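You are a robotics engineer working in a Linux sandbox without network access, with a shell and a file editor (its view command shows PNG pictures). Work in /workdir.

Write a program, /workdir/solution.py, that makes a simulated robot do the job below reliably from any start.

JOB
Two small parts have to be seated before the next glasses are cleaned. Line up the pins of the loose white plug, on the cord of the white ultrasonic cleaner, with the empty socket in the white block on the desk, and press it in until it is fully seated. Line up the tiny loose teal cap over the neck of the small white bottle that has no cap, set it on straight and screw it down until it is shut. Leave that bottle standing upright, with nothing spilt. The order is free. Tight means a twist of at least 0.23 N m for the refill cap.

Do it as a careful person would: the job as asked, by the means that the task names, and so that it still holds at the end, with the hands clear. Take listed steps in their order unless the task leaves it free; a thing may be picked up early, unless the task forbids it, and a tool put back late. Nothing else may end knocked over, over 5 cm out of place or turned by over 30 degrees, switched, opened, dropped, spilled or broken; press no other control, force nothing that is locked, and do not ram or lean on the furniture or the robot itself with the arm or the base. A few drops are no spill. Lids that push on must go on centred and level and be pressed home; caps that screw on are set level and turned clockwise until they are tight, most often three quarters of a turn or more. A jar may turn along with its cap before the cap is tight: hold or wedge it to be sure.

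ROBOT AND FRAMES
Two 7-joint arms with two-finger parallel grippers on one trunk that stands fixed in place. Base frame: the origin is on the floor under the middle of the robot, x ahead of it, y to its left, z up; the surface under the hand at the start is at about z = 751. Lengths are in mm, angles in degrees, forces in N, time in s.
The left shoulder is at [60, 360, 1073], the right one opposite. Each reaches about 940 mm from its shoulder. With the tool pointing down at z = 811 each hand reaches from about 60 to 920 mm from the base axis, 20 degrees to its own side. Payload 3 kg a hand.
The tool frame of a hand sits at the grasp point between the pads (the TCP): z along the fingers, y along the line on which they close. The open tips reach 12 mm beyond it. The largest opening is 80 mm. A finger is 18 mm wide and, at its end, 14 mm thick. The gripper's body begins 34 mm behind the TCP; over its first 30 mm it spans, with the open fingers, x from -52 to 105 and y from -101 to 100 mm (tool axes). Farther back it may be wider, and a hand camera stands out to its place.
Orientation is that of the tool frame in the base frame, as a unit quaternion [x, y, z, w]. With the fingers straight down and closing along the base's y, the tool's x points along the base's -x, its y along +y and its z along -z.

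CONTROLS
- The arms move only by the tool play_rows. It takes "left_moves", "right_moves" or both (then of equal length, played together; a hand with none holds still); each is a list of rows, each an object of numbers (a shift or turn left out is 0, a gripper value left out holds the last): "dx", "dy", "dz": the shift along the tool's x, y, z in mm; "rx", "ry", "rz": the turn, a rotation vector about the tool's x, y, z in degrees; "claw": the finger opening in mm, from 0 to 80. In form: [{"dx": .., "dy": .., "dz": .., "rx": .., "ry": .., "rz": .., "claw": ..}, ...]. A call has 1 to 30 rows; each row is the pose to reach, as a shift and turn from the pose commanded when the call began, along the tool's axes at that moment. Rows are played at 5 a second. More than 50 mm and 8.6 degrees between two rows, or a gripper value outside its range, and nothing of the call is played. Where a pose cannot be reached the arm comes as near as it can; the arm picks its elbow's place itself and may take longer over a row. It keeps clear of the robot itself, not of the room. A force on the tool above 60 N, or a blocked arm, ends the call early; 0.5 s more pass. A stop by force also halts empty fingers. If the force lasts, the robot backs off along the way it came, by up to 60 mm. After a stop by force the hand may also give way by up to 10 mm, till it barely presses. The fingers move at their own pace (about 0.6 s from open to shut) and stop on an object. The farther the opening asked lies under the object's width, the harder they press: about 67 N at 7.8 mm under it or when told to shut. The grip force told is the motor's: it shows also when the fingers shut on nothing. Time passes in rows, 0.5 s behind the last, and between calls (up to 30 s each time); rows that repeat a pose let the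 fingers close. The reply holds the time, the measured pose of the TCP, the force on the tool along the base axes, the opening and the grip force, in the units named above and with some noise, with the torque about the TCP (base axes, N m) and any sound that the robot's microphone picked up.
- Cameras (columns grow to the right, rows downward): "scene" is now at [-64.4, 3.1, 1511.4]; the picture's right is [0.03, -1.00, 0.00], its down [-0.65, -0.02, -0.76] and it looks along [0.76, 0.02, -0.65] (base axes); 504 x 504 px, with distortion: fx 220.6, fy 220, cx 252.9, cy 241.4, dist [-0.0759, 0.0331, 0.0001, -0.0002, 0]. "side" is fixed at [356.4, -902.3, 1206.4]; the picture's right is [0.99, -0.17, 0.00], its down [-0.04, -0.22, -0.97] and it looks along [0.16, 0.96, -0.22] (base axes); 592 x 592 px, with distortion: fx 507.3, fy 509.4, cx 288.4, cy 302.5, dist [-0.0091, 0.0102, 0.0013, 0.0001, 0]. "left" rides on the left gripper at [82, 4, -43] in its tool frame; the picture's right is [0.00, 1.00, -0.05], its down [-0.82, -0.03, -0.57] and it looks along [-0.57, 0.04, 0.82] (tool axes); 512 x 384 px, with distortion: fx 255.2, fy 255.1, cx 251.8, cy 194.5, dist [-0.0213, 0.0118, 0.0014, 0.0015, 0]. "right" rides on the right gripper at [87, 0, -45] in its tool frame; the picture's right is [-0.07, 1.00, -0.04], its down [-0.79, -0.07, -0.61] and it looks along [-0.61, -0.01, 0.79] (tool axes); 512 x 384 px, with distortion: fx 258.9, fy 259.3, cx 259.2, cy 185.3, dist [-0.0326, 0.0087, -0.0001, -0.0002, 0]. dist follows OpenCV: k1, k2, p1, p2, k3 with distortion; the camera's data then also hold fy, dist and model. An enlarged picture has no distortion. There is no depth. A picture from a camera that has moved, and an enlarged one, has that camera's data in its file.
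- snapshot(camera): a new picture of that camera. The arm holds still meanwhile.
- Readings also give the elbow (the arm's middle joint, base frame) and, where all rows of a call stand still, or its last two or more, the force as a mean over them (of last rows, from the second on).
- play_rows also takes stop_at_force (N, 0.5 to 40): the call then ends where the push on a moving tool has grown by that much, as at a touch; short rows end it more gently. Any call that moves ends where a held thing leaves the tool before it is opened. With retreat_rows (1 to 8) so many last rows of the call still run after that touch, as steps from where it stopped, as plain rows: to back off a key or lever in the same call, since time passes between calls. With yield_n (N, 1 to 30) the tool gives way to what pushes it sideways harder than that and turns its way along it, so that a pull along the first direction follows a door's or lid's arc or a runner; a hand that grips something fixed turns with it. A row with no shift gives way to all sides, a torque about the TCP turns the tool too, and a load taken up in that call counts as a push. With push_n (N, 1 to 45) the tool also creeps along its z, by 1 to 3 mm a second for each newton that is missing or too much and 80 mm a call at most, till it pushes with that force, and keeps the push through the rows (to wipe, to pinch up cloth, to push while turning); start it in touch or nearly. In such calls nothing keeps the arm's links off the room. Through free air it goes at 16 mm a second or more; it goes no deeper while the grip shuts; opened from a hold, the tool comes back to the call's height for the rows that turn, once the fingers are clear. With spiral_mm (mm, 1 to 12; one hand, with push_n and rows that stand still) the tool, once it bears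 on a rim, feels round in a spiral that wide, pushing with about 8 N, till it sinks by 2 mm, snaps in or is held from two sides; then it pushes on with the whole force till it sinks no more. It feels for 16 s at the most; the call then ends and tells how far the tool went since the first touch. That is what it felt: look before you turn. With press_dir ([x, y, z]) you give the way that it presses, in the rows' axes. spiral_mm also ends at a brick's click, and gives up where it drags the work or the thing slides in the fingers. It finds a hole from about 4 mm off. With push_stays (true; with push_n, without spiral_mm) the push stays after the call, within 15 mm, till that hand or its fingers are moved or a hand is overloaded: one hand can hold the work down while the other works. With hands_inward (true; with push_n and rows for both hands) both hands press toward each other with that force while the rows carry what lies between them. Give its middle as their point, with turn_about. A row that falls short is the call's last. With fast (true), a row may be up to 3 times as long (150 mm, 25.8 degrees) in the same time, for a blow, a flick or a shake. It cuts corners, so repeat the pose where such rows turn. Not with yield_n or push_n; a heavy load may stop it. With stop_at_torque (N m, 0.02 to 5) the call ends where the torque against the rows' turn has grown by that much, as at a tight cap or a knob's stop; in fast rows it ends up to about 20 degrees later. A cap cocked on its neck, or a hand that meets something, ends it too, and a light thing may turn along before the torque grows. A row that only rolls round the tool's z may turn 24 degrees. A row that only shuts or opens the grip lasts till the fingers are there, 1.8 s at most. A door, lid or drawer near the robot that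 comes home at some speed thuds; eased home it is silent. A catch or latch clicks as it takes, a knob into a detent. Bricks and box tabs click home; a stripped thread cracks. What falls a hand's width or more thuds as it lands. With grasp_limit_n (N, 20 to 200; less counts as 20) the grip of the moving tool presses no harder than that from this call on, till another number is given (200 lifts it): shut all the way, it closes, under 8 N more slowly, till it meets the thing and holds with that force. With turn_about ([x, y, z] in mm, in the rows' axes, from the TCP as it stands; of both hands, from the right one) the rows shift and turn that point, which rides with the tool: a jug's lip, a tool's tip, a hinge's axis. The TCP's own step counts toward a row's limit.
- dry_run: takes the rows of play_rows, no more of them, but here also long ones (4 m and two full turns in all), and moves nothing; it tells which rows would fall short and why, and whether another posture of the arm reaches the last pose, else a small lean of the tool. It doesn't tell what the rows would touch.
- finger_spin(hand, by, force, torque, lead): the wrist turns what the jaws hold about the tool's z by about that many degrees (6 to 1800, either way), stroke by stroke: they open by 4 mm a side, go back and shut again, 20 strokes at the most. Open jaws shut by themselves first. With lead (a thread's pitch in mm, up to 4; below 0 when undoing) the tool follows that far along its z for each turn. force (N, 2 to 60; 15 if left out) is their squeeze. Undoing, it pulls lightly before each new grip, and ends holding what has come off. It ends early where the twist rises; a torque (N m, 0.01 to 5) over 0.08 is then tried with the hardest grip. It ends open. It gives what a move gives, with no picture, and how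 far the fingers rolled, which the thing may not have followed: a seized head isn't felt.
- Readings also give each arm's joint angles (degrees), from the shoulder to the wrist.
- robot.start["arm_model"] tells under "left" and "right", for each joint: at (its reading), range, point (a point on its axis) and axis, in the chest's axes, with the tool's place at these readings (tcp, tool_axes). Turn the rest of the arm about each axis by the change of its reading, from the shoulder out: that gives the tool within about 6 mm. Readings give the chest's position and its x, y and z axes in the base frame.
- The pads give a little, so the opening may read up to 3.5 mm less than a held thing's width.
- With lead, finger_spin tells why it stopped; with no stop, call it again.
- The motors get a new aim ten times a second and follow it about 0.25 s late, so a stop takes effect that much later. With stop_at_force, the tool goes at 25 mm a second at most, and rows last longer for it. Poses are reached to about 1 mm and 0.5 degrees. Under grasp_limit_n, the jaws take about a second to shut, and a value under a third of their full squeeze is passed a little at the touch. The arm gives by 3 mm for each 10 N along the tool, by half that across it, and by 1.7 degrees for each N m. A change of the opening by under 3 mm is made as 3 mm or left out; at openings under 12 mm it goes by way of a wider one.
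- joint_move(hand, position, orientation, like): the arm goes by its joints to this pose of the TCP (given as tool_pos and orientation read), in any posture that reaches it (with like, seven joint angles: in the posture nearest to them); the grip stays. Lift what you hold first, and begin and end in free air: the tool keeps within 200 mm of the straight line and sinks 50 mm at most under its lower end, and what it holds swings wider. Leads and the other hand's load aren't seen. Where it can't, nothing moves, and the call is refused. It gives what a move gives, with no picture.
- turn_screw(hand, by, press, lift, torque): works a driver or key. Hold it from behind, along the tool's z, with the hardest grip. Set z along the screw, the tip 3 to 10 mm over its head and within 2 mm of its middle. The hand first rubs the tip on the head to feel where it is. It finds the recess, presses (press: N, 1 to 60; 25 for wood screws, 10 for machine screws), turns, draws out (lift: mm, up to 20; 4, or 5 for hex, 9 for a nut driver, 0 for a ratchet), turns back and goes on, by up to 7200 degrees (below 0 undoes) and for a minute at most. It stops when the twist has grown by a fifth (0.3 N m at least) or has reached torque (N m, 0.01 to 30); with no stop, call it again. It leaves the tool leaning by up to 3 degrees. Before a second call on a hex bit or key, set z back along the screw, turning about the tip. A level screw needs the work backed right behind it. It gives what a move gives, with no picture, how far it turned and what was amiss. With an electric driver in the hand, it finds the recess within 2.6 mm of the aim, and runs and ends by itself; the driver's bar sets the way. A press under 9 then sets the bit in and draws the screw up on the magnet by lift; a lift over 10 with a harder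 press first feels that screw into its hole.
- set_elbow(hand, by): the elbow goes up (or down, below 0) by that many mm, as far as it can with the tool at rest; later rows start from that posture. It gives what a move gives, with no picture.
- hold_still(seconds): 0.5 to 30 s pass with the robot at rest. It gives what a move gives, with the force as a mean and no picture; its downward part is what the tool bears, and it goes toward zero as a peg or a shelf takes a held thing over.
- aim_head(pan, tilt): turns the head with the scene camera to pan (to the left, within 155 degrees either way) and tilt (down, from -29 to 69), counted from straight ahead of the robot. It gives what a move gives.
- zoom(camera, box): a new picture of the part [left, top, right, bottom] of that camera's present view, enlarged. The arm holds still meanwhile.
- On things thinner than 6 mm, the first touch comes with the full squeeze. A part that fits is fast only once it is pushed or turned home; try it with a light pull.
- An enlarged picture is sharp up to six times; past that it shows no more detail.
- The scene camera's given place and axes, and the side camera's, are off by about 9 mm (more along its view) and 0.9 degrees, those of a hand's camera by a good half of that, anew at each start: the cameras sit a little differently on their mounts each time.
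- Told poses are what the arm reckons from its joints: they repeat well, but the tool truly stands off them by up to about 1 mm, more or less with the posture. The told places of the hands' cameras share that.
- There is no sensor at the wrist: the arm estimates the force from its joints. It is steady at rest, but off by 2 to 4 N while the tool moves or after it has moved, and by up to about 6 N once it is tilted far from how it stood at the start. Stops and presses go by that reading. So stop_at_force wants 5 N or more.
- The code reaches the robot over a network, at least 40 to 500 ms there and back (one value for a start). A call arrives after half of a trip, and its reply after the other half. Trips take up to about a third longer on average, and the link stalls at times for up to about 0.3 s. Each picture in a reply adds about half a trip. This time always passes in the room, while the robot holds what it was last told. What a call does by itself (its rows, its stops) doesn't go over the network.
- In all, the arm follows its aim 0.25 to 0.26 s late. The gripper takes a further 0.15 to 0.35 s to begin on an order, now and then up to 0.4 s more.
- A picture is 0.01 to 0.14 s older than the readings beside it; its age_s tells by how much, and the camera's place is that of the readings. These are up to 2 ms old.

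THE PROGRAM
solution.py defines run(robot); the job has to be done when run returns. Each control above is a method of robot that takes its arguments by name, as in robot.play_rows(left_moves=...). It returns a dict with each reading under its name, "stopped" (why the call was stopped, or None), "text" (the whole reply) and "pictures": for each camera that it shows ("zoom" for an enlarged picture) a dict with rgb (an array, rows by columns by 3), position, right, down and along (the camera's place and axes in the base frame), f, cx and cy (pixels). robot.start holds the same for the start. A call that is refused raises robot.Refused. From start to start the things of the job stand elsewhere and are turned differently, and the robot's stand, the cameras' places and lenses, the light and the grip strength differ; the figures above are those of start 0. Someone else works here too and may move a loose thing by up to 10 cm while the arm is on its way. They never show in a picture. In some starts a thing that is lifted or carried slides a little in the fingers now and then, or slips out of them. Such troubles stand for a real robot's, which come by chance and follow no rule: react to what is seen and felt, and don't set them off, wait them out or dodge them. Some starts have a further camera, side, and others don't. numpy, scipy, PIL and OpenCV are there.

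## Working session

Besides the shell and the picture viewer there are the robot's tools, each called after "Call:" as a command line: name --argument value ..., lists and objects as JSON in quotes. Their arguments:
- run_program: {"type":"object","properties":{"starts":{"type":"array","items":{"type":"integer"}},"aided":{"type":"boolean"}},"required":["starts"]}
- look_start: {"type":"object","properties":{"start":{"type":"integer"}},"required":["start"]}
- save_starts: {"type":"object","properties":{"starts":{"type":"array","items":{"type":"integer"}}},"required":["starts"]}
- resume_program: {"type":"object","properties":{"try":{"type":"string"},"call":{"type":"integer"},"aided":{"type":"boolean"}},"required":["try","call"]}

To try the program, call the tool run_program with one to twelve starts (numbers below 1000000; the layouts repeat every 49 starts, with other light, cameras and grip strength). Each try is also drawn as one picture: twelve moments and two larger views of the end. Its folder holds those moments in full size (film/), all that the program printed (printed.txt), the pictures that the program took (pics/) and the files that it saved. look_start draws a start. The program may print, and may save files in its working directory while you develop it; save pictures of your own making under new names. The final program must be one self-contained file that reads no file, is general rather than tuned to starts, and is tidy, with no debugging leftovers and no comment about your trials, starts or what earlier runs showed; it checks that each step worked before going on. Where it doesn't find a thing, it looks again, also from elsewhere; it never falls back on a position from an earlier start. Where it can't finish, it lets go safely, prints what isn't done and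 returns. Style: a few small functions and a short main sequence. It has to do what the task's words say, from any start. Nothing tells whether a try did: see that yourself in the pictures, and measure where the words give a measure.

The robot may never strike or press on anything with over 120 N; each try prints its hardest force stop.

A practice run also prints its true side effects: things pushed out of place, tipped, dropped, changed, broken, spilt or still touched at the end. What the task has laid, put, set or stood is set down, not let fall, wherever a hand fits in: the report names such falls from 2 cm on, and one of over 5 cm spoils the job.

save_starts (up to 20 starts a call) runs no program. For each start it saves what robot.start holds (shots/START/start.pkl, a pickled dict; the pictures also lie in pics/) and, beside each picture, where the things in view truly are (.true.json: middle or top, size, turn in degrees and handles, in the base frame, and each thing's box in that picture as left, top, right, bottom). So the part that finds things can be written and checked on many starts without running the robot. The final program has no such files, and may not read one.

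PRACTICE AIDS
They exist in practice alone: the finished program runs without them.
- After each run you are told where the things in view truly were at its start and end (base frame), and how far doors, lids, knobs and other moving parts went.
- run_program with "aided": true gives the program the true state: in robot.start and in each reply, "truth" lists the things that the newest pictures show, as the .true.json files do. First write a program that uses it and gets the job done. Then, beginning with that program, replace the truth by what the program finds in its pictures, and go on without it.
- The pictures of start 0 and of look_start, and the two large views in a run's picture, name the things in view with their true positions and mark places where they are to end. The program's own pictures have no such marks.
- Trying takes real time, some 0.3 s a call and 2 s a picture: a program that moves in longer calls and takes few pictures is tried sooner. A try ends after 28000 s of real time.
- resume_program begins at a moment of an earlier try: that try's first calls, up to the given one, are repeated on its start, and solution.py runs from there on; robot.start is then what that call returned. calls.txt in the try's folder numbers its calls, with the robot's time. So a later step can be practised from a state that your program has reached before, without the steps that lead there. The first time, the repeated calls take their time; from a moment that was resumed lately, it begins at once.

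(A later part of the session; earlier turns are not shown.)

```bash
cd /workdir && ls && wc -l src/*.py good_097.py && cp good_097.py solution.py && cat dev/tidy.sh && diff -r src_bak_097 src
```

```text
dev
good_059.py
good_097.py
pics
runs
shots
solution.py
src
src_bak_045
src_bak_052
src_bak_056
src_bak_058
src_bak_062
src_bak_070
src_bak_075
src_bak_077
src_bak_081
src_bak_085
src_bak_088
src_bak_089
src_bak_090
src_bak_092
src_bak_096
src_bak_097
start0
    96 src/a_head.py
    67 src/b_arm.py
   308 src/c_move.py
    82 src/d_view.py
    96 src/e_fit.py
   216 src/f_find.py
   186 src/g_cap.py
   261 src/h_plug.py
   299 src/i_plugging.py
    25 src/j_main.py
  1564 good_097.py
  3200 total
#!/bin/bash
cd /workdir; cat src/[a-y]_*.py | grep -v '# DEBUG' > solution.py; python -m pyflakes solution.py 2>/dev/null; wc -l solution.py
diff -r src_bak_097/a_head.py src/a_head.py
21c21
< CORD_OUTLET, CORD_LENGTH = (-165, 292, 16), 380
---
> CLEANER_TOP, CORD_LENGTH = (-187, 395, 90), 380
diff -r src_bak_097/c_move.py src/c_move.py
12,13c12
<             "cleaner": [(-252, 290, 0), (-122, 500, 100)], "glasses": [(-52, 229, 0), (-22, 365, 44)],
<             "temples": [(-40, 240, 0), (115, 380, 42)],
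---
>             "glasses": [(-52, 229, 0), (-22, 365, 44)], "temples": [(-40, 240, 0), (115, 380, 42)],
17a17
>         self.note_cleaner(pose(CLEANER_TOP))
30a31,35
>     def note_cleaner(self, top):
>         """Keep the cleaner's box and its cord's outlet, from the pose of its top."""
>         corners = apply(top, list(itertools.product((-65, 65), (-105, 105), (-90, 10))))
>         self.boxes["cleaner"], self.outlet = [corners.min(0), corners.max(0)], apply(top, (22, -103, -74))
> 
268a274
>         self.cleaner_at_first = None
diff -r src_bak_097/f_find.py src/f_find.py
101a102,120
> def find_cleaner(cell):
>     """The pose of the cleaner's top in the desk frame, by where the first picture of it shows again."""
>     def chart(x, y, turn):
>         grid = np.dstack(np.mgrid[-x:x:2, -y:y:2, :1])
>         return sample(view.rgb, view.project(apply(cell.room.desk @ pose(CLEANER_TOP, turn * UP), grid)))
> 
>     cell.park()
>     view, turns = cell.view(cell.room.at(-190, 310, 50), 290), range(-60, 61, 3)
>     if cell.cleaner_at_first is None:
>         cell.cleaner_at_first = chart(64, 104, 0)
>     scores = np.array([cv2.matchTemplate(chart(264, 354, turn), cell.cleaner_at_first, cv2.TM_CCOEFF_NORMED)
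>                        for turn in turns])
>     k, row, column = np.unravel_index(scores.argmax(), scores.shape)
>     find_cleaner.score = scores.max()  # DEBUG
>     top = pose(CLEANER_TOP, turns[k] * UP) @ pose((2 * row - 200, 2 * column - 250, 0))
>     cell.room.note_cleaner(top)
>     return top
> 
> 
118c137
<     outlet = room.at(*CORD_OUTLET)
---
>     outlet = room.at(*room.outlet)
177c196
<     cell.park()
---
>     find_cleaner(cell)
185c204
<             wide.append(arm.view((2 * place + room.at(*CORD_OUTLET)) / 3, 200))
---
>             wide.append(arm.view((2 * place + room.at(*room.outlet)) / 3, 200))
diff -r src_bak_097/h_plug.py src/h_plug.py
121c121
<         pull = max(0, length(places[0] - CORD_OUTLET) - length(here - CORD_OUTLET))
---
>         pull = max(0, length(places[0] - room.outlet) - length(here - room.outlet))
251c251
<     outlet, routes, merits = cell.room.at(*CORD_OUTLET), [], []
---
>     outlet, routes, merits = cell.room.at(*cell.room.outlet), [], []
diff -r src_bak_097/i_plugging.py src/i_plugging.py
267a268
>         find_cleaner(cell)
271a273,297
> 
> 
> def push_cleaner(cell, top):
>     """Slide the cleaner back with the spread fingertips against its end; not all the way, as the cord may be taut."""
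>     routes, home = [], pose(CLEANER_TOP)
>     stops = (top, (0, -160, 10)), (top, (0, -120, -45)), (home, (0, -135, -45)), (home, (0, -180, 10))
>     for lean in (55, 65, 75):
>         routes.append([cell.room.desk @ frame @ tool_pose(tips, 90, lean) @ pose(-12 * UP) for frame, tips in stops])
>     _, arm, route, _ = begin([arm.choose(routes, 50, skip=["cleaner", "cord"]) for arm in cell.arms])
>     arm.grip(50)
>     arm.approach(route[1])
>     arm.move(route[2], 5, stop_at_force=12)
>     arm.move(arm.tool @ inverse(route[2]) @ route[3], 15)
>     arm.grip(80)
> 
> 
> def restore_cleaner(cell):
>     """See that the cleaner stands about where it stood, as its cord may have drawn it along."""
>     def displaced(top):
>         return length(top[:3, 3] - CLEANER_TOP) > 47 or length(turn_of(top)) > 26
> 
>     if displaced(top := find_cleaner(cell)):
>         push_cleaner(cell, top)
>         if displaced(find_cleaner(cell)):
>             raise Failed("the cleaner did not slide back")
diff -r src_bak_097/j_main.py src/j_main.py
20a21,22
>     if ready and not persist(restore_cleaner, cell, 2):
>         print("Not done: the cleaner is not back in its place.")
```

```bash
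cd /workdir && cat src/a_head.py src/b_arm.py src/c_move.py
```

```text
"""Screw the cap on the refill bottle and plug in the ultrasonic cleaner.

Lengths are in mm and angles in degrees; a pose is a 4 x 4 matrix in the base frame.
"""
import contextlib
import itertools
from collections import namedtuple

import cv2
import numpy as np
from scipy import ndimage
from scipy.optimize import least_squares
from scipy.spatial.distance import cdist
from scipy.spatial.transform import Rotation
from scipy.stats import binom

UP = np.array([0.0, 0.0, 1.0])
TEAL, WHITE = (-1, 1, 0), (1, 1, -1)
PLUG_WIDTH, PLUG_CLAW, CORD_WIDTH, CORD_CLAW = 38, 52, 6.5, 32
PINS_WIDTH, PINS_CLAW = 23.6, 38
CLEANER_TOP, CORD_LENGTH = (-187, 395, 90), 380
SWING_SPOTS = (-180, 55, 0), (-195, 100, 0), (-240, 110, 0)
OFFER_SPOTS = (-250, 110, 185), (-235, 145, 235)
OFFERS = (-195, 35, 0), (-210, 35, 30), (-180, 35, -30), (-190, 15, -90), (-30, 0, 90)
RNG = np.random.default_rng(0)
SEEDS = np.array([(-a, 20, a, 110, b, 40, c) for a in (-40, 0, 40) for b in (-90, 0, 90) for c in (-130, 40)], float)

Plan = namedtuple("Plan", "worth arm route postures")
Handing = namedtuple("Handing", "worth offer turn give hold")
Fit = namedtuple("Fit", "share place")


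class Failed(Exception):
    """A step could not be done."""


TROUBLES = Failed, ValueError, cv2.error  # a picture that makes no sense counts as a failed step


# ---------------------------------------------------------------- geometry

def unit(v):
    return v / np.maximum(np.linalg.norm(v, axis=-1, keepdims=True), 1e-9)


def length(v):
    return np.linalg.norm(v, axis=-1)


def pose(place=(0, 0, 0), turn=(0, 0, 0)):
    """Pose (or a stack of poses) from a place and a rotation vector."""
    place, turn = np.broadcast_arrays(np.asarray(place, float), np.asarray(turn, float))
    T = np.tile(np.eye(4), place.shape[:-1] + (1, 1))
    T[..., :3, :3] = Rotation.from_rotvec(np.radians(turn)).as_matrix()
    T[..., :3, 3] = place
    return T


def turn_of(T):
    return np.degrees(Rotation.from_matrix(T[..., :3, :3]).as_rotvec())


def inverse(T):
    return np.linalg.inv(T)


def apply(T, points):
    points = np.asarray(points, float)
    if points.ndim == 1:
        return T[..., :3, :3] @ points + T[..., :3, 3]
    return points @ np.swapaxes(T[..., :3, :3], -1, -2) + T[..., None, :3, 3]


def shifted(T, by):
    return pose(by) @ T


def tool_pose(place, heading, lean=0.0):
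    """Fingers down with the camera towards heading, then the fingers swung that way by lean."""
    return pose(place, (0, 0, heading)) @ pose(turn=(0, -lean, 0)) @ pose(turn=(180, 0, 0))


def bearing(v):
    return np.degrees(np.arctan2(v[1], v[0]))


def heading_of(tool):
    return bearing(np.cross(UP, tool[:3, 1]))


def between(A, B, shares):
    """Poses on the straight way from A to B."""
    step = inverse(A) @ B
    return [A @ pose(step[..., :3, 3] * s, turn_of(step) * s) for s in shares]


# ---------------------------------------------------------------- arm model and planning

class Kinematics:
    """One arm as a chain of joints, wrapped in spheres. Works on stacks of postures."""

    def __init__(self, model, chest, camera):
        self.zero = np.array(model["at"])
        self.low, self.high = np.array(model["range"]).T
        self.low[3] = 35  # keeps the elbow short of its full stretch
        self.points = np.array(model["point"]) + chest
        self.axes = unit(np.array(model["axis"]))
        self.cross = np.cross(np.eye(3), self.axes[:, None])
        self.tool = pose(np.array(model["tcp"]) + chest, turn_of(np.array(model["tool_axes"]).T))
        shoulder, elbow, wrist = self.points[[1, 3, 4]]
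        mirror = -np.sign(shoulder[1])  # the left arm is the right one's mirror image
        back = self.axes[4] * np.sign(self.axes[4] @ (elbow - wrist))
        forearm = ((0, 0, 58), (0, 65, 62), (-20, 93, 34), (70, 88, 42), (130, 80, 42),
                   (190, 40, 62), (250, 0, 65), (320, 0, 68))
        self.links = [(4, wrist + b * back + mirror * s * self.axes[5], r) for b, s, r in forearm] + [
            (2, elbow, 95), (2, (shoulder + elbow) / 2, 90),
            (0, shoulder, 125), (0, shoulder - 140 * UP, 90), (0, shoulder - 280 * UP, 105)]
        self.hand = np.array(
            [(0, y, -53, 21) for y in np.linspace(-82, 82, 9)] + [(0, y, -80, 30) for y in np.linspace(-75, 75, 7)]
            + [(-38, y, z, 18) for y in (-12, 12) for z in (-54, -72)]
            + [(*apply(camera, (0, 0, -15)), 22), (60, 0, -78, 16)]
            + [(0, 88 * mirror, -105, 16), (0, 0, -128, 50), (0, -62 * mirror, -122, 32)]
            + [(0, 0, -190, 56), (0, 0, -245, 56)])

    def chain(self, Q):
        """The motion of each link away from the model's posture."""
        a = np.radians(Q - self.zero)[..., None, None]
        R = np.eye(3) + np.sin(a) * self.cross + (1 - np.cos(a)) * (self.cross @ self.cross)
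        T = np.tile(np.eye(4), Q.shape + (1, 1))
        T[..., :3, :3] = R
        T[..., :3, 3] = self.points - np.einsum("bjkl,jl->bjk", R, self.points)
        for j in range(1, 7):
            T[:, j] = T[:, j - 1] @ T[:, j]
        return T

    def solve(self, Q, goals, steps=40):
        """Postures near Q that reach the goals, and which of them do."""
        for _ in range(steps):
            T = self.chain(Q)
            tool = T[:, 6] @ self.tool
            miss = np.c_[(goals[..., :3, 3] - tool[:, :3, 3]) / 300,
                         np.radians(turn_of(goals[..., :3, :3] @ tool[:, :3, :3].swapaxes(1, 2)))]
            axes = np.einsum("bjkl,jl->bjk", T[..., :3, :3], self.axes)
            points = np.einsum("bjkl,jl->bjk", T[..., :3, :3], self.points) + T[..., :3, 3]
            J = np.concatenate([np.cross(axes, tool[:, None, :3, 3] - points) / 300, axes], 2)
            step = np.degrees(J @ np.linalg.solve(J.swapaxes(1, 2) @ J + 1e-3 * np.eye(6), miss[..., None]))[..., 0]
            Q = np.clip(Q + step / np.maximum(1, length(step) / 40)[:, None], self.low + 2, self.high - 2)
        return Q, length(miss) < 2e-3

    def hand_spheres(self, claw):
        """Centres and radii in the tool frame. The fingertips are left out, as they go among the things."""
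        hand = np.array([(0, claw / 2 + 14, -22, 13), (0, -claw / 2 - 14, -22, 13), *self.hand])
        return hand[:, :3], hand[:, 3]

    def spheres(self, Q, claw):
        T, (hand, radii) = self.chain(Q), self.hand_spheres(claw)
        centres = [apply(T[:, 6] @ self.tool, hand)] + [apply(T[:, j], [c]) for j, c, _ in self.links]
        return np.concatenate(centres, 1), np.r_[radii, [r for _, _, r in self.links]]

    def slack(self, Q):
        return np.minimum(Q - self.low, self.high - Q).min(-1)


class Room:
    """Boxes that the arms keep clear of, in the desk frame.

    That frame lies on the desk under the socket's holes, with x into the socket and y to the left.
    """

    def __init__(self):
        self.desk = None
        self.boxes = {
            "shelf": [(-80, 95, 250), (235, 1000, 320)], "shelf end": [(-80, 68, 234), (235, 95, 320)],
            "shelf leg": [(50, 68, 0), (200, 105, 250)], "block": [(0, -54, 0), (70, 54, 128)],
            "glasses": [(-52, 229, 0), (-22, 365, 44)], "temples": [(-40, 240, 0), (115, 380, 42)],
            "lamp": [(-80, -240, 285), (240, -60, 460)], "monitor": [(70, 400, 320), (170, 1030, 680)],
            "jug": [(-530, 615, 0), (-245, 940, 150)], "left things": [(-300, 545, 0), (235, 1200, 130)],
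            "back": [(130, -400, 0), (400, 1200, 250)], "wall": [(240, -900, 0), (400, 1500, 1500)],
            "side wall": [(-1500, -900, 0), (400, -720, 1500)]}
        self.note_cleaner(pose(CLEANER_TOP))

    def at(self, *point):
        return apply(self.desk, point)

    def at_block(self, points):
        x, y, _ = apply(inverse(self.desk), points).T
        return (x > -5) & (y < 85)

    def note_bottle(self, foot):
        """The bottle is kept as its axis; clearance() adds its radius."""
        x, y, _ = apply(inverse(self.desk), foot)
        self.boxes["bottle"] = [(x, y, 0), (x, y, 90)]

    def note_cleaner(self, top):
        """Keep the cleaner's box and its cord's outlet, from the pose of its top."""
        corners = apply(top, list(itertools.product((-65, 65), (-105, 105), (-90, 10))))
        self.boxes["cleaner"], self.outlet = [corners.min(0), corners.max(0)], apply(top, (22, -103, -74))

    def clearance(self, centres, radii, skip):
        """For each set of spheres, the least gap to the boxes and the least height over the desk."""
        local = apply(inverse(self.desk), centres).astype(np.float32).T.copy()
        gaps = np.inf
        for name, box in self.boxes.items():
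            if name not in skip:
                gap = np.sqrt(sum((v - v.clip(low, high)) ** 2 for v, low, high in zip(local, *np.float32(box))))
                gaps = np.minimum(gaps, gap - 23 * (name == "bottle"))
        return (gaps.T - radii).min(1), (local[2].T - radii).min(1)

    def hides(self, target, eye):
        line = np.linspace(target + unit(eye - target), eye, 100)[None]
        return self.clearance(line, 0, skip=("glasses", "temples", "jug"))[0][0] <= 0


class Arm:
    """One arm: its readings, its moves and the choice of its postures."""

    def __init__(self, cell, side):
        self.cell, self.side, self.width = cell, side, np.inf
        self.mount = inverse(self.tool) @ cell.lenses[side].pose
        self.kin = Kinematics(cell.state["arm_model"][side], cell.state["chest position"], self.mount)
        self.rest = tool_pose((400, 480 if side == "left" else -480, 1200), 180)

    def read(self, name):
        return np.array(self.cell.state[f"{self.side}_{name}"], float)

    @property
    def tool(self):
        return pose(self.read("tool_pos"), Rotation.from_quat(self.read("orientation")).as_rotvec(degrees=True))

    @property
    def other(self):
        return self.cell.right if self.side == "left" else self.cell.left

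    def play(self, steps, claw=None, **options):
        """Play steps given in the tool frame; tells why the call was stopped, if it was."""
        rows = [dict(zip(("dx", "dy", "dz", "rx", "ry", "rz"), map(float, (*T[:3, 3], *turn_of(T))))) for T in steps]
        if claw is not None:
            rows = [dict(row, claw=float(claw)) for row in rows]
        return self.cell.do("play_rows", **{f"{self.side}_moves": rows}, **options)["stopped"]

    def move(self, goal, pace=40, **options):
        """Go straight to the goal. The last row is short, so that the arm settles exactly."""
        step = inverse(self.tool) @ goal
        way, turn = length(step[:3, 3]), length(turn_of(step))
        count = int(max(way / pace, turn / 8)) + 1
        if count > 28:
            return self.move(between(self.tool, goal, [0.5])[0], pace, **options) or self.move(goal, pace, **options)
        last = 1 / max(way / 2.5, turn / 1.2, 1)
        shares = [*np.linspace(0, 1 - last, count + 1)[1:], 1] if last < 0.5 else [1]
        return self.play(between(np.eye(4), step, shares), **options)

    def settle(self, goal):
        """Go to the goal and take out what error is left."""
        self.move(goal, 20)
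        for _ in range(3):
            step = inverse(self.tool) @ goal
            if max(length(step[:3, 3]), length(turn_of(step))) < 0.3:
                break
            self.play([step @ pose((0, 0, -2.5))] * 2 + [step])

    def grip(self, claw, force=200):
        self.width = np.inf
        self.play([np.eye(4)], claw, grasp_limit_n=force)

    def apart(self, centres, radii, beside):
        """For each set of spheres, the least gap to the other arm in the posture beside, or else as it is now."""
        posture = self.other.read("joint angles") if beside is None else beside
        others, sizes = self.other.kin.spheres(posture[None], 60)
        sizes[-len(self.kin.links):] += 30  # an elbow drifts off its planned course
        return ((cdist(centres.reshape(-1, 3), others[0]) - sizes).min(1).reshape(-1, len(radii)) - radii).min(1)

    def clearance(self, Q, claw, skip=(), beside=None):
        """For each posture, the least gap to the room and the robot, and the least height over the desk."""
        centres, radii = self.kin.spheres(Q, claw)
        gap, height = self.cell.room.clearance(centres[:, :-3], radii[:-3], skip)
        own = length(centres[:, :-8, None] - centres[:, None, -4:]) - radii[:-8, None] - radii[-4:]
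        return np.minimum(gap, np.minimum(self.apart(centres, radii, beside), own.min((1, 2)))), height

    def hand_gaps(self, routes, claw, floor=0, skip=()):
        """For each route (a list of poses), the least gap that the hand alone has at its poses."""
        centres, radii = self.kin.hand_spheres(claw)
        gap, height = self.cell.room.clearance(apply(np.reshape(routes, (-1, 4, 4)), centres), radii, skip)
        return np.minimum(gap, height - floor).reshape(len(routes), -1).min(1)

    def choose(self, routes, claw, merit=0.0, margin=25, least=0, floor=0, skip=(), beside=(None,), seeds=SEEDS):
        """Of several routes the best that the arm can follow clear of everything, or None.

        beside tells the posture of the other arm, pose by pose.
        """
        if not routes:
            return None
        routes, now, gap = np.array(routes), self.read("joint angles"), self.hand_gaps(routes, claw, floor, skip)
        merit = RNG.normal(merit, self.cell.variety, len(routes))
        promise = np.where(gap > least, merit + 2 * np.minimum(gap / margin, 1), -np.inf)
        order, best = np.argsort(-promise)[:min(900, (gap > least).sum())], None
        for batch in (order[k:k + 30] for k in range(0, len(order), 30)):
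            if best and best.worth > promise[batch[0]] + 0.3:
                break
            index = np.repeat(batch, len(seeds) + 1)
            Q = np.tile([now, *seeds], (len(batch), 1))[:, None]
            ease = np.full(len(Q), np.inf)
            for step in range(4 * routes.shape[1] - 3):
                goals, = between(routes[index, step // 4], routes[index, (step + 3) // 4], [step % 4 / 4])
                postures, keep = self.kin.solve(Q[:, -1], goals, 5 if step else 20)
                gap_now, height = self.clearance(postures, claw, skip, beside[:(step + 7) // 4][-1])
                gap_now = np.minimum(gap_now, height - floor)
                ease = np.minimum(ease, 2 * (gap_now / margin).clip(max=1) + (self.kin.slack(postures) / 20).clip(max=1))
                keep &= gap_now > least
                Q, index, ease = np.concatenate([Q, postures[:, None]], 1)[keep], index[keep], ease[keep]
                if not len(Q):
                    break
            worth = ease + merit[index] - length(Q[:, 1, :5:2]) / 400 - length(Q[:, 1] - now) / 600
            best = best_plan([best] + [Plan(w, self, routes[i], q[1::4]) for w, i, q in zip(worth, index, Q)])
        return best

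    def rate(self, ways):
        """For chains of postures: their cost, the way covered along each, and how far it stays within safe gaps."""
        Q = ways.reshape(-1, 7)
        gap, height = np.reshape(self.clearance(Q, self.read("finger_gap")), (2, len(ways), -1))
        places = (self.kin.chain(Q)[:, 6] @ self.kin.tool)[:, :3, 3].reshape(len(ways), -1, 3)
        strides = length(np.gradient(places, axis=1)) + 2 * length(np.gradient(ways, axis=1))
        risk = 60 * np.maximum(0, 1 - gap / 90) ** 3 + 30 * np.maximum(0, 1 - height / 160) ** 2
        run, gap = strides.cumsum(1), np.minimum(gap, height)
        needed = np.minimum(gap[:, :1] + run / 12, gap[:, -1:] + (run[:, -1:] - run) / 12).clip(max=45) - 10
        return (strides * (1 + risk)).sum(1), run, (gap - needed).min(1)

    def way_to(self, goal):
        """Postures that lead to the goal in short stages, well clear of things and high over the desk."""
        curve = binom.pmf(range(5), 4, np.linspace(0, 1, 60)[:, None])
        for spread in (0, *range(35, 75, 5)):
            best = middle = np.linspace(self.read("joint angles"), goal, 5)
            while spread > 4:
                knots = np.tile(best, (32, 1, 1))
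                knots[1:, 1:4] = RNG.normal(middle[1:4], spread, (31, 3, 7)).clip(self.kin.low + 5, self.kin.high - 5)
                cost, _, safety = self.rate(curve @ knots)
                knots = knots[np.argsort(cost - 100 * np.minimum(safety, 0))]
                best, middle, spread = knots[0], knots[:6].mean(0), spread * 0.8
            cost, run, safety = (value[0] for value in self.rate(curve @ best[None]))
            if safety > 0 and (spread or cost < 1.3 * run[-1]):
                stops = np.linspace(0, run[-1], int(run[-1] / 220) + 2)[1:]
                return (curve @ best)[np.searchsorted(run, stops)]
        raise Failed("the arm has no clear way")

    def travel(self, goal):
        """Go to a posture by the joints."""
        for Q in self.way_to(goal):
            T = self.kin.chain(Q[None])[0, 6] @ self.kin.tool
            if self.cell.do("joint_move", hand=self.side, position=T[:3, 3].tolist(), like=Q.tolist(),
                            orientation=Rotation.from_matrix(T[:3, :3]).as_quat().tolist())["stopped"]:
                raise Failed("the arm met something on its way")

    def park(self):
        if length((self.tool - self.rest)[:3, 3]) > 20:
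            self.travel(sure(self.choose([[self.rest]], 80)).postures[0])

    def view(self, target, reach):
        """An enlarged picture of what lies within reach of the target."""
        return self.cell.zoom(self.side, self.tool @ self.mount, target, reach)

    def aim(self, target, side, slope, distance, rolls=range(-180, 180, 30)):
        """Point the camera at the target from about that side, slope and distance; tells whether it could."""
        for back, drop, swing in itertools.product((0, 50, 110, 190), (0, 12, -12), (0, 20, -20)):
            camera = pose(target, (side + swing + 90) * UP) @ pose(turn=(drop - slope - 90, 0, 0))
            camera = camera @ pose((0, 0, -distance - back))
            if not self.cell.room.hides(target, camera[:3, 3]):
                routes = [[camera @ pose(turn=roll * UP) @ inverse(self.mount)] for roll in rolls]
                plan = self.choose(routes, 80, margin=80, least=45, floor=65)
                if plan:
                    self.travel(plan.postures[0])
                    return True
        return False

    def approach(self, goal):
        """Go to the goal gently; on meeting something, go back."""
        start = self.tool
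        if self.move(goal, 5, stop_at_force=12):
            self.move(start, 15)
            raise Failed("the hand met something on its way")
        self.settle(goal)

    def holds(self, slack=5):
        return max(2, self.width - slack) < self.read("finger_gap") < self.width + slack

    def take(self, width, force=200):
        self.grip(0, force)
        if abs(self.read("finger_gap") - width) > 5:
            raise Failed("the fingers missed what they should take")
        self.width = width

    def carry(self, way):
        for goal in way:
            if self.move(goal, 15) or not self.holds():
                raise Failed("what the hand carried slipped out or got caught")

    def put_down(self, way):
        """Carry what is held along the way, the last leg of it only till it touches."""
        self.carry(way[:-1])
        self.move(way[-1], 5, stop_at_force=7)

    def press(self, direction, force, **options):
        self.play([np.eye(4)] * 12, push_n=force, press_dir=(direction @ self.tool[:3, :3]).tolist(), **options)

    def withdraw(self, claw, way):
        """Let go and draw back along the fingers, as far as there is room for it."""
        self.grip(claw)
        ways = np.linspace(20, way, 5)
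        routes = [[self.tool, self.tool @ pose(-back * UP)] for back in ways]
        plan = self.choose(routes, claw, ways / 50, margin=10, least=-30, floor=-30, skip=["bottle"], seeds=())
        self.move((plan.route if plan else routes[0])[1], 15)


def best_plan(plans):
    return max(filter(None, plans), key=lambda plan: plan.worth, default=None)


def sure(plan):
    if plan is None:
        raise Failed("no arm can get there")
    return plan


def begin(plans):
    """Bring an arm to the start of the best of the plans."""
    plan = sure(best_plan(plans))
    if not plan.arm.other.holds():
        plan.arm.other.park()
    plan.arm.travel(plan.postures[0])
    return plan


class Cell:
    """The robot with its newest readings, and the room."""

    def __init__(self, robot):
        self.robot, self.state, self.room, self.sounds = robot, dict(robot.start), Room(), ""
        self.variety = 0.0  # grows with each new try of a step, so that other plans get their turn
        self.cleaner_at_first = None
        self.lenses = {name: View(picture) for name, picture in robot.start["pictures"].items()}
        self.corrections = {name: np.eye(4) for name in self.lenses}
        self.arms = self.left, self.right = Arm(self, "left"), Arm(self, "right")

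    def do(self, control, **arguments):
        try:
            reply = getattr(self.robot, control)(**arguments)
        except self.robot.Refused as refusal:
            raise Failed(f"{control} was refused: {refusal}") from None
        self.state.update(reply)
        self.sounds += "".join(line for line in reply["text"].splitlines() if line.startswith("heard"))
        return reply

    def park(self):
        for arm in self.arms:
            arm.park()

    def turn_head(self, pan, tilt):
        self.do("aim_head", pan=pan, tilt=tilt)
        self.lenses["scene"] = View(self.do("snapshot", camera="scene")["pictures"]["scene"])

    def view(self, target, reach):
        """An enlarged picture from the head of what lies within reach of the target."""
        return self.zoom("scene", self.lenses["scene"].pose, target, reach)

    def zoom(self, camera, place, target, reach):
        lens = self.lenses[camera]
        x, y, depth = apply(inverse(place @ self.corrections[camera]), target)
        half = lens.size * min(0.5, reach * lens.focal / depth / lens.size[1])
        middle = np.clip(lens.middle + lens.focal * np.array([x, y]) / depth, half, lens.size - half)
        box = [int(v) for v in (*(middle - half), *(middle + half))]
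        return View(self.do("zoom", camera=camera, box=box)["pictures"]["zoom"], self.corrections[camera])
```

```bash
cd /workdir && cat src/d_view.py src/e_fit.py src/f_find.py
```

```text
# ---------------------------------------------------------------- pictures

class View:
    """A picture with its camera."""

    def __init__(self, picture, correction=np.eye(4)):
        self.rgb = cv2.GaussianBlur(np.asarray(picture["rgb"], np.float32), (0, 0), 1)
        axes = np.array([picture[name] for name in ("right", "down", "along")]).T
        self.pose = pose(picture["position"], turn_of(axes)) @ correction
        self.focal, self.middle = picture["f"], np.array([picture["cx"], picture["cy"]])
        self.size = np.array(self.rgb.shape[1::-1])
        self.tones = 3 * self.rgb - 2 * self.rgb.mean(2, keepdims=True)

    def project(self, points):
        local = apply(inverse(self.pose), points)
        return self.middle + self.scale(points)[..., None] * local[..., :2]

    def rays(self, pixels):
        return unit(np.insert(pixels - self.middle, 2, self.focal, -1)) @ self.pose[:3, :3].T

    def on_level(self, pixels, height):
        eye, rays = self.pose[:3, 3], self.rays(pixels)
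        return eye + rays * (height - eye[2]) / rays[..., 2:]

    def scale(self, point):
        """Pixels to the mm at that point."""
        return self.focal / np.maximum(apply(inverse(self.pose), point)[..., 2], 20)

    def disc(self, height, width):
        """A filter kernel of that width in mm, for things at that height in the middle of the picture."""
        size = int(width * self.scale(self.on_level(self.size / 2, height))) | 1
        return cv2.getStructuringElement(cv2.MORPH_ELLIPSE, (size, size))


def circle(radius, height=0.0):
    angles = np.linspace(0, 2 * np.pi, 48, endpoint=False)
    return np.c_[radius * np.cos(angles), radius * np.sin(angles), np.full(48, height)]


def sample(image, pixels):
    return cv2.remap(image, pixels.astype(np.float32), None, cv2.INTER_LINEAR, borderMode=cv2.BORDER_REPLICATE)


def find_holes(view, height):
    """Pixels of the socket's left and right hole: a pair of black dots on a wide, light ground."""
    grey = view.rgb.mean(2)
    ground = cv2.morphologyEx(grey, cv2.MORPH_CLOSE, view.disc(height, 10))
    dark = 0.65 - grey / (ground + 1)
    labels, count = ndimage.label(dark > 0)
    dots = np.reshape(ndimage.center_of_mass(dark, labels, range(1, count + 1)), (-1, 2))[:, ::-1]
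    places = view.on_level(dots, height)
    best, found = 0.45, None
    for pair in np.argwhere(length(places[:, None] - places - (0, 19, 0)) < 6):
        around = places[pair].mean(0) + np.r_[circle(3), circle(19)][:, ::-1]
        light = sample(grey, view.project(around[None]))
        contrast = (light.min() - sample(grey, dots[None, pair]).max()) / (light.max() + 10)
        if contrast > best:
            best, found = contrast, dots[pair]
    return found


def calibrate(sights, desk):
    """From sights of the holes (camera, view, pixels): the desk frame and how each camera really sits."""
    spreads = {"scene": [5, 5, 11, 0.6, 0.6, 0.6], "left": [3, 3, 7, 0.3, 0.3, 0.3], "right": [3, 3, 7, 0.3, 0.3, 0.3]}

    def unpack(x):
        errors = x[4:].reshape(3, 6) * list(spreads.values())
        return desk @ pose(x[:3], x[3] * UP), dict(zip(spreads, pose(errors[:, :3], errors[:, 3:])))

    def misses(x):
        frame, corrections = unpack(x)
        holes, found = apply(frame, [(0, 9.5, 80), (0, -9.5, 80)]), [x[4:]]
        for camera, view, pixels in sights:
            local = apply(inverse(view.pose @ corrections[camera]), holes)
            a, b = (pixels - view.middle) * local[:, 2:] / view.focal - local[:, :2]
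            found += [(a + b) / 0.8, (a - b) * view.scale(holes[0]) / 0.15]
        return np.concatenate(found)

    calibrate.n = len(sights)  # DEBUG
    return unpack(least_squares(misses, np.zeros(22), loss="soft_l1", f_scale=2).x)


# ---------------------------------------------------------------- shapes and their outlines

def turned(*profile):
    """Points of a body of revolution, from pairs of radius and height."""
    return np.concatenate([circle(*ring) for ring in profile])


def rounded_box(size, radius):
    ball = unit(np.array(list(itertools.product((-1, -0.4, -0.01, 0.01, 0.4, 1), repeat=3))))
    return np.sign(ball) * (np.array(size) / 2 - radius) + radius * ball


# A shape is a list of convex parts. The origin is under the cap and the bottle, and in the plug's middle.
CAP = [turned((12.2, 0), (12.2, 14), (11.4, 15.2))]
BOTTLE = [turned((19.5, 0), (22.1, 2.6), (22.1, 75.5), (19, 84.3), (9.7, 91)), turned((9.7, 90), (9.7, 104))]
PLUG = [rounded_box((35, 39, 23), 4), apply(pose(2 * UP, (90, 0, 0)), turned((5.2, 18.5), (5.2, 34))),
        *(turned((2.3, -11), (2.3, -29), (1.1, -31)) + (x, 0, 0) for x in (-9.5, 9.5))]


def outline(shape, place, view):
    """Points on the shape's silhouette, their pixels, and the outward directions there in the picture."""
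    points, normals, hulls = [], [], []
    for part in shape:
        part = apply(place, part)
        ring = cv2.convexHull(view.project(part).astype(np.float32), returnPoints=False)[:, 0]
        corners = part[np.r_[ring, ring[0]]]
        pixels = view.project(corners)
        sides = np.diff(pixels, axis=0)
        outward = unit(sides[:, ::-1] * (1, -1))
        run = np.r_[0, length(sides).cumsum()]
        stops = np.arange(0, run[-1], view.scale(place[:3, 3]))
        points.append(np.array([np.interp(stops, run, values) for values in corners.T]).T)
        normals.append(outward[np.searchsorted(run, stops, "right") - 1])
        hulls.append((outward, (outward * pixels[1:]).sum(1)))
    points, normals = np.concatenate(points), np.concatenate(normals)
    pixels = view.project(points)
    shown = ((pixels > 5) & (pixels < view.size - 5)).all(1)
    for outward, levels in hulls:
        shown &= (pixels @ outward.T - levels).max(1) > -0.1
    return points[shown], pixels[shown], normals[shown]


def edges(shape, place, view, reach):
    """For each outline point: how a change of pose moves it, the way to the nearby edge, its blur and its strength."""
    points, pixels, normals = outline(shape, place, view)
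    if not len(points):
        return np.zeros((0, 9))
    ways, scale = np.linspace(-reach, reach, 31), view.scale(points)[:, None]
    line = pixels[:, None] + (ways * scale)[..., None] * normals[:, None]
    ahead, behind = (sample(view.tones, line + side * normals[:, None]) for side in (1.5, -1.5))
    change = length(ahead - behind) / (length(ahead + behind).mean(1, keepdims=True) + 100)
    odds = (change * np.exp(-(ways / reach) ** 2) + 1e-4) ** 4
    odds /= odds.sum(1, keepdims=True)
    way = odds @ ways
    rays = view.rays(pixels) @ view.pose[:3, :3]
    across = np.c_[normals, -(normals * rays[:, :2]).sum(1) / rays[:, 2]] @ view.pose[:3, :3].T @ place[:3, :3]
    swing = np.radians(np.cross(apply(inverse(place), points), across))
    return np.c_[across, swing, way, odds @ ways ** 2 - way ** 2, np.tanh(change.max(1) / 0.04) ** 2]


def fit(shape, place, views, freedom, reaches=(8, 6, 4, 3, 2, 1.5, 1, 1, 0.7)):
    """Move the shape till its outline lies on edges. Gives the share of it that does, and the pose.

    freedom tells how far it may shift along and turn about each of its axes in one round.
    """
    for reach in reaches:
        found = np.concatenate([edges(shape, place, view, reach) for view in views])
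        J, (way, blur, strength) = found[:, :6] * freedom, found[:, 6:].T
        weighted = J.T * strength / (blur + way ** 2 + (reach / 3) ** 2) / 5
        step = np.linalg.solve(weighted @ J + np.eye(6), weighted @ way) * freedom
        place = place @ pose(step[:3], step[3:])
    return Fit((strength * (abs(way) < reach / 2)).sum() / (len(way) + 1), place)


def best_fit(fits):
    return max(fits, key=lambda found: found.share)


def standouts(view, feet, colour, radius, height):
    """The three of these feet on which a cylinder of that size best stands out by its colour."""
    signal = np.log(view.rgb + 25) @ np.float32(colour)
    away = unit((feet - view.pose[:3, 3]) * (1, 1, 0))[:, None]
    axis, across = feet[:, None] + np.outer(np.linspace(0, height, 8), UP), np.cross(away, UP)

    def contrast(points, outward):
        inside, outside = (sample(signal, view.project(points + r * outward)) for r in (radius - 5, radius + 5))
        return np.tanh((inside - outside) / 0.15)

    sides = np.minimum(contrast(axis, across), contrast(axis, -across))
    votes = np.c_[sides, contrast(axis[:, :1], -away), contrast(axis[:, -1:], away)].sum(1)
    for _ in range(3):
        best = feet[votes.argmax()]
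        votes[length(feet - best) < 50] = -np.inf
        yield best


# ---------------------------------------------------------------- finding things

def survey(cell):
    """Find the socket, and with it the desk frame and the true seats of the cameras."""
    for arm in cell.arms:
        arm.move(arm.rest)
    height = 751 + 80
    for pan, y in ((0, -170), (-20, -400), (10, 100)):
        cell.turn_head(pan, 45)
        view = cell.view((870, y, height), 260)
        holes = find_holes(view, height)
        if holes is not None:
            break
    else:
        raise Failed("the socket was not found")
    sights = [("scene", view, holes)]
    cell.room.desk = pose(view.on_level(holes, height).mean(0) - 80 * UP)
    cell.room.boxes["unknown"] = [(-620, -80, 0), (-220, 600, 110)]
    for arm in (cell.right, cell.left):
        for side, slope, distance, roll in ((180, 35, 400, 180), (180, 22, 250, 180), (205, 35, 260, 260),
                                            (155, 35, 260, 100), (180, 45, 230, 20)):
            target = cell.room.at(0, 0, 80)
            if arm.aim(target, side, slope, distance, (roll, roll - 30, roll + 30)):
                view = arm.view(target, 70)
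                holes = find_holes(view, target[2])
                if holes is not None:
                    sights.append((arm.side, view, holes))
                    cell.room.desk, corrections = calibrate(sights, cell.room.desk)
        arm.park()
        if sum(sight[0] == arm.side for sight in sights) < 2:
            raise Failed("the socket could not be seen from near by")
    cell.corrections = corrections
    cell.turn_head(0, 45)


def spots(cell, low, high, *looks):
    """Where a thing may stand in a part of the desk, with the camera that shows it: the head's, then a hand's."""
    feet = apply(cell.room.desk, np.mgrid[low[0]:high[0]:4, low[1]:high[1]:4, :1].reshape(3, -1).T)
    cell.park()
    for camera, side in ((cell, None), (cell.right, 250), (cell.right, 130)):
        if side is None or camera.aim(feet.mean(0), side, 60, 480):
            for foot in standouts(camera.view(feet.mean(0), (high[1] - low[1]) / 2), feet, *looks):
                yield camera, foot


def measure(camera, shape, foot, rise=4):
    """The fit of an upright thing that stands near that point; rise is how far its height may be off."""
    height = shape[-1][:, 2].max()
    view = camera.view(foot + height / 2 * UP, 35 + height / 2.5)
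    place = fit(shape, pose(foot), [view], (8, 8, 0, 0, 0, 0), (18, 14, 10, 7, 5)).place
    return fit(shape, place, [view], (4, 4, rise, 0, 0, 0), (4, 3, 2, 1.5, 1.5, 1.2, 1.2, 1.2))


def find_bottle(cell):
    """The foot of the bottle that stands in front of the cleaner, and whether the cap is on it."""
    for name in ("unknown", "bottle"):
        cell.room.boxes.pop(name, None)
    for camera, foot in spots(cell, (-630, -100), (-210, 610), WHITE, 22, 76):
        share, place = measure(camera, BOTTLE, foot, rise=0)
        if share > 0.65:
            foot = place[:3, 3]
            cell.room.note_bottle(foot)
            view = camera.view(foot + 90 * UP, 60)
            top, body = np.log(sample(view.rgb, view.project(foot + np.outer((104, 50), UP))[None])[0] + 25) @ TEAL
            return foot, top - body > 0.15
    raise Failed("no standing bottle was found")


def fit_cap(views, middle):
    """The pose of the loose cap, whichever way up it lies. Its open end shows a rim around a hollow."""
    guesses = [pose(middle, spin * UP) @ pose(turn=(tip, 0, 0)) for spin, tip in ((0, 0), (0, 90), (60, 90), (120, 90))]
    share, cap = best_fit(fit(CAP, guess @ pose(-7.6 * UP), views, (5, 5, 5, 10, 10, 0),
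                              (14, 10, 7, 5, 4, 3, 2, 1.5, 1.5, 1.5)) for guess in guesses)
    ends = (cap, cap @ pose(15.2 * UP, (180, 0, 0)))
    view, k = min(itertools.product(views, (0, 1)),
                  key=lambda pair: unit(pair[0].pose[:3, 3] - middle) @ ends[pair[1]][:3, 2])
    rings = sample(view.rgb[..., 1], view.project(apply(ends[k], [circle(radius) for radius in (7, 9.5, 10.5, 11.5)])))
    fit_cap.hollow = np.median(rings[0] / rings.max(0))  # DEBUG
    return Fit(share, ends[k] if np.median(rings[0] / rings.max(0)) < 0.87 else ends[1 - k])


def find_cap(cell):
    arm = cell.right
    for _, foot in spots(cell, (-630, -200), (-100, 610), TEAL, 12, 15):
        place = foot + 9 * UP
        views = [arm.view(place, 40) for side in (235, 180, 125) if arm.aim(place, side, 45, 260)]
        if len(views) > 1:
            share, cap = fit_cap(views, place)
            if share > 0.7:
                return cap
    raise Failed("the cap was not found")


def confirm(arm, shape, foot, slack):
    """The exact foot of a thing, by a look from the hand just before it is touched."""
    share, place = measure(arm, shape, foot)
    if share < 0.6 or length(place[:3, 3] - foot) > slack:
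        raise Failed("a thing is no longer where it was seen")
    return place[:3, 3]


def find_cleaner(cell):
    """The pose of the cleaner's top in the desk frame, by where the first picture of it shows again."""
    def chart(x, y, turn):
        grid = np.dstack(np.mgrid[-x:x:2, -y:y:2, :1])
        return sample(view.rgb, view.project(apply(cell.room.desk @ pose(CLEANER_TOP, turn * UP), grid)))

    cell.park()
    view, turns = cell.view(cell.room.at(-190, 310, 50), 290), range(-60, 61, 3)
    if cell.cleaner_at_first is None:
        cell.cleaner_at_first = chart(64, 104, 0)
    scores = np.array([cv2.matchTemplate(chart(264, 354, turn), cell.cleaner_at_first, cv2.TM_CCOEFF_NORMED)
                       for turn in turns])
    k, row, column = np.unravel_index(scores.argmax(), scores.shape)
    find_cleaner.score = scores.max()  # DEBUG
    top = pose(CLEANER_TOP, turns[k] * UP) @ pose((2 * row - 200, 2 * column - 250, 0))
    cell.room.note_cleaner(top)
    return top


def whiteness(view):
    """A picture in which the plug and its cord stand out from the mat, its print and the desk."""
    return np.log(view.rgb + 0.4 * view.rgb.mean()) @ np.float32((0.55, 1, -0.55))


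def cord_votes(view, height, hidden):
    """For each pixel, from -1 to 1, how much it looks like a part of the cord or may hide one."""
    vote = np.tanh(cv2.morphologyEx(whiteness(view), cv2.MORPH_TOPHAT, view.disc(height, 16)) / 0.12 - 0.8)
    for part in hidden:
        cv2.fillConvexPoly(vote, cv2.convexHull(np.int32(view.project(part))), 0.5)
    vote[[0, -1]] = vote[:, [0, -1]] = 0
    return vote


def trace_cord(room, views, plug=None):
    """The cord's course from the plug, or else from the cleaner, by a beam search in steps of 10 mm."""
    outlet = room.at(*room.outlet)
    if plug is None:
        cords, hidden = RNG.normal(outlet, (10, 10, 2), (800, 1, 3)) + [(-3, 9, 0), (0, 0, 0)], []
    else:
        cords, hidden = apply(plug, [[(0, -24, 2), (0, -34, 2)]]), [apply(plug, PLUG[0] * 1.1)]
    votes, scores = [cord_votes(view, room.desk[2, 3] + 50, hidden) for view in views], np.zeros(len(cords))
    for rest in range(CORD_LENGTH, 0, -10):
        parents = RNG.integers(len(cords), size=30000)
        last = unit(cords[parents, -1] - cords[parents, -2])
        ahead = unit(RNG.normal(last, 0.35))
        points = cords[parents, -1:] + ahead[:, None] * [[3.3], [6.7], [10]]
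        tips, height = points[:, -1], points[:, -1, 2] - room.desk[2, 3]
        scores = scores[parents] - 3 * length(ahead - last) ** 2 - 7 * length(ahead - last) ** 6
        scores -= np.maximum(-height, height / 300) + 4 * room.at_block(tips)
        if hidden:
            scores -= np.maximum(0, length(tips - outlet) - rest - 50) + np.maximum(0, 19 - length(tips - plug[:3, 3]))
        for vote, view in zip(votes, views):
            pixels = view.project(cords)
            fresh = (length(pixels[:, :-3] - pixels[:, -1:]) > 7 * view.scale(cords[:, -1:])).all(1)
            scores += np.minimum(sample(vote, view.project(points)).min(1), fresh[parents]) * 4 / len(views)
        order = np.argsort(-scores)
        keep = order[np.sort(np.unique(tips[order] // 4 @ (1, 1e3, 1e6), return_index=True)[1])[:800]]
        cords, scores = np.concatenate([cords[parents[keep]], tips[keep, None]], 1), scores[keep]
    trace_cord.score = scores[0]  # DEBUG
    return ndimage.gaussian_filter1d(ndimage.zoom(cords[0], (3, 1), order=1), 2, axis=0, mode="nearest")


def spot_plug(room, views):
    """About where the plug is: the white lump to which the cord leads from the cleaner."""
    end = trace_cord(room, views)[-4]
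    places = RNG.normal((*end[:2], room.desk[2, 3] + 25), (40, 40, 5), (9000, 3))
    votes = -(length(places - end) / 130) ** 2 - room.at_block(places)
    for view in views:
        rings = (view.project(places[:, None] + circle(radius) @ view.pose[:3, :3].T) for radius in (9, 36))
        inside, around = (np.sort(sample(whiteness(view), ring)) for ring in rings)
        votes += np.tanh((inside[:, 16] - around[:, 32]) / 0.2) / len(views)
    return places[votes.argmax()]


def fit_plug(room, views, middle, spread):
    """The fit of the plug that lies about that near to the point, whichever way round."""
    def rated(guess):
        share, place = fit(PLUG, guess, views, (5, 5, 5, 10, 10, 10), (6, 5, 4, 3, 2, 1.5, 1.2))
        lowest = apply(place, np.concatenate(PLUG))[:, 2].min() - room.desk[2, 3] - 1
        return Fit(share + place[2, 2] / 50 - max(0, abs(lowest) - 4) / 60, place)

    guesses = pose(RNG.normal(middle, spread, (50, 3)), RNG.normal(0, 90, (50, 3)))
    best = best_fit(fit(PLUG[:1], guess, views, (5, 5, 5, 12, 12, 12), (16, 12, 10, 8, 6, 5, 4, 3, 3))
                    for guess in guesses)
    flips = pose(turn=Rotation.create_group("O").as_rotvec(degrees=True))
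    for changes in (flips, pose(RNG.normal(0, 2, (16, 3)), RNG.normal(0, 12, (16, 3))), flips):
        best = best_fit(rated(guess) for guess in (best.place, *best.place @ changes))
    fit_plug.last = best  # DEBUG
    return best


def find_plug(cell):
    """The pose of the loose plug, and the course of its cord from there."""
    arm, room = cell.right, cell.room
    find_cleaner(cell)
    middle, swing = room.at(-130, 150, 40), RNG.normal(0, 30 * cell.variety)
    near, wide = [], [cell.view(middle, 240)]
    wide += [arm.view(middle, 220) for side in (135, 240) if arm.aim(middle, side + swing, 40, 430)]
    place = spot_plug(room, wide)
    for side, slope in ((250, 45), (190, 75), (185, 40), (125, 50)):
        if arm.aim(place, side + swing, slope, 300):
            near.append(arm.view(place, 70))
            wide.append(arm.view((2 * place + room.at(*room.outlet)) / 3, 200))
    if len(near) < 2:
        raise Failed("the plug could not be seen from two sides")
    closer, fits = spot_plug(room, wide), []
    likeliest = closer if length(closer - place) < 70 else place
    for around, spread, enough in ((likeliest, 4, 0.84), (place, 9, 0.8), (place, 12, 0.7)):
        fits.append(fit_plug(room, near, around, spread))
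        share, plug = best_fit(fits)
        if share > enough:
            return plug, trace_cord(room, wide, plug)
    raise Failed("the plug was not found")
```

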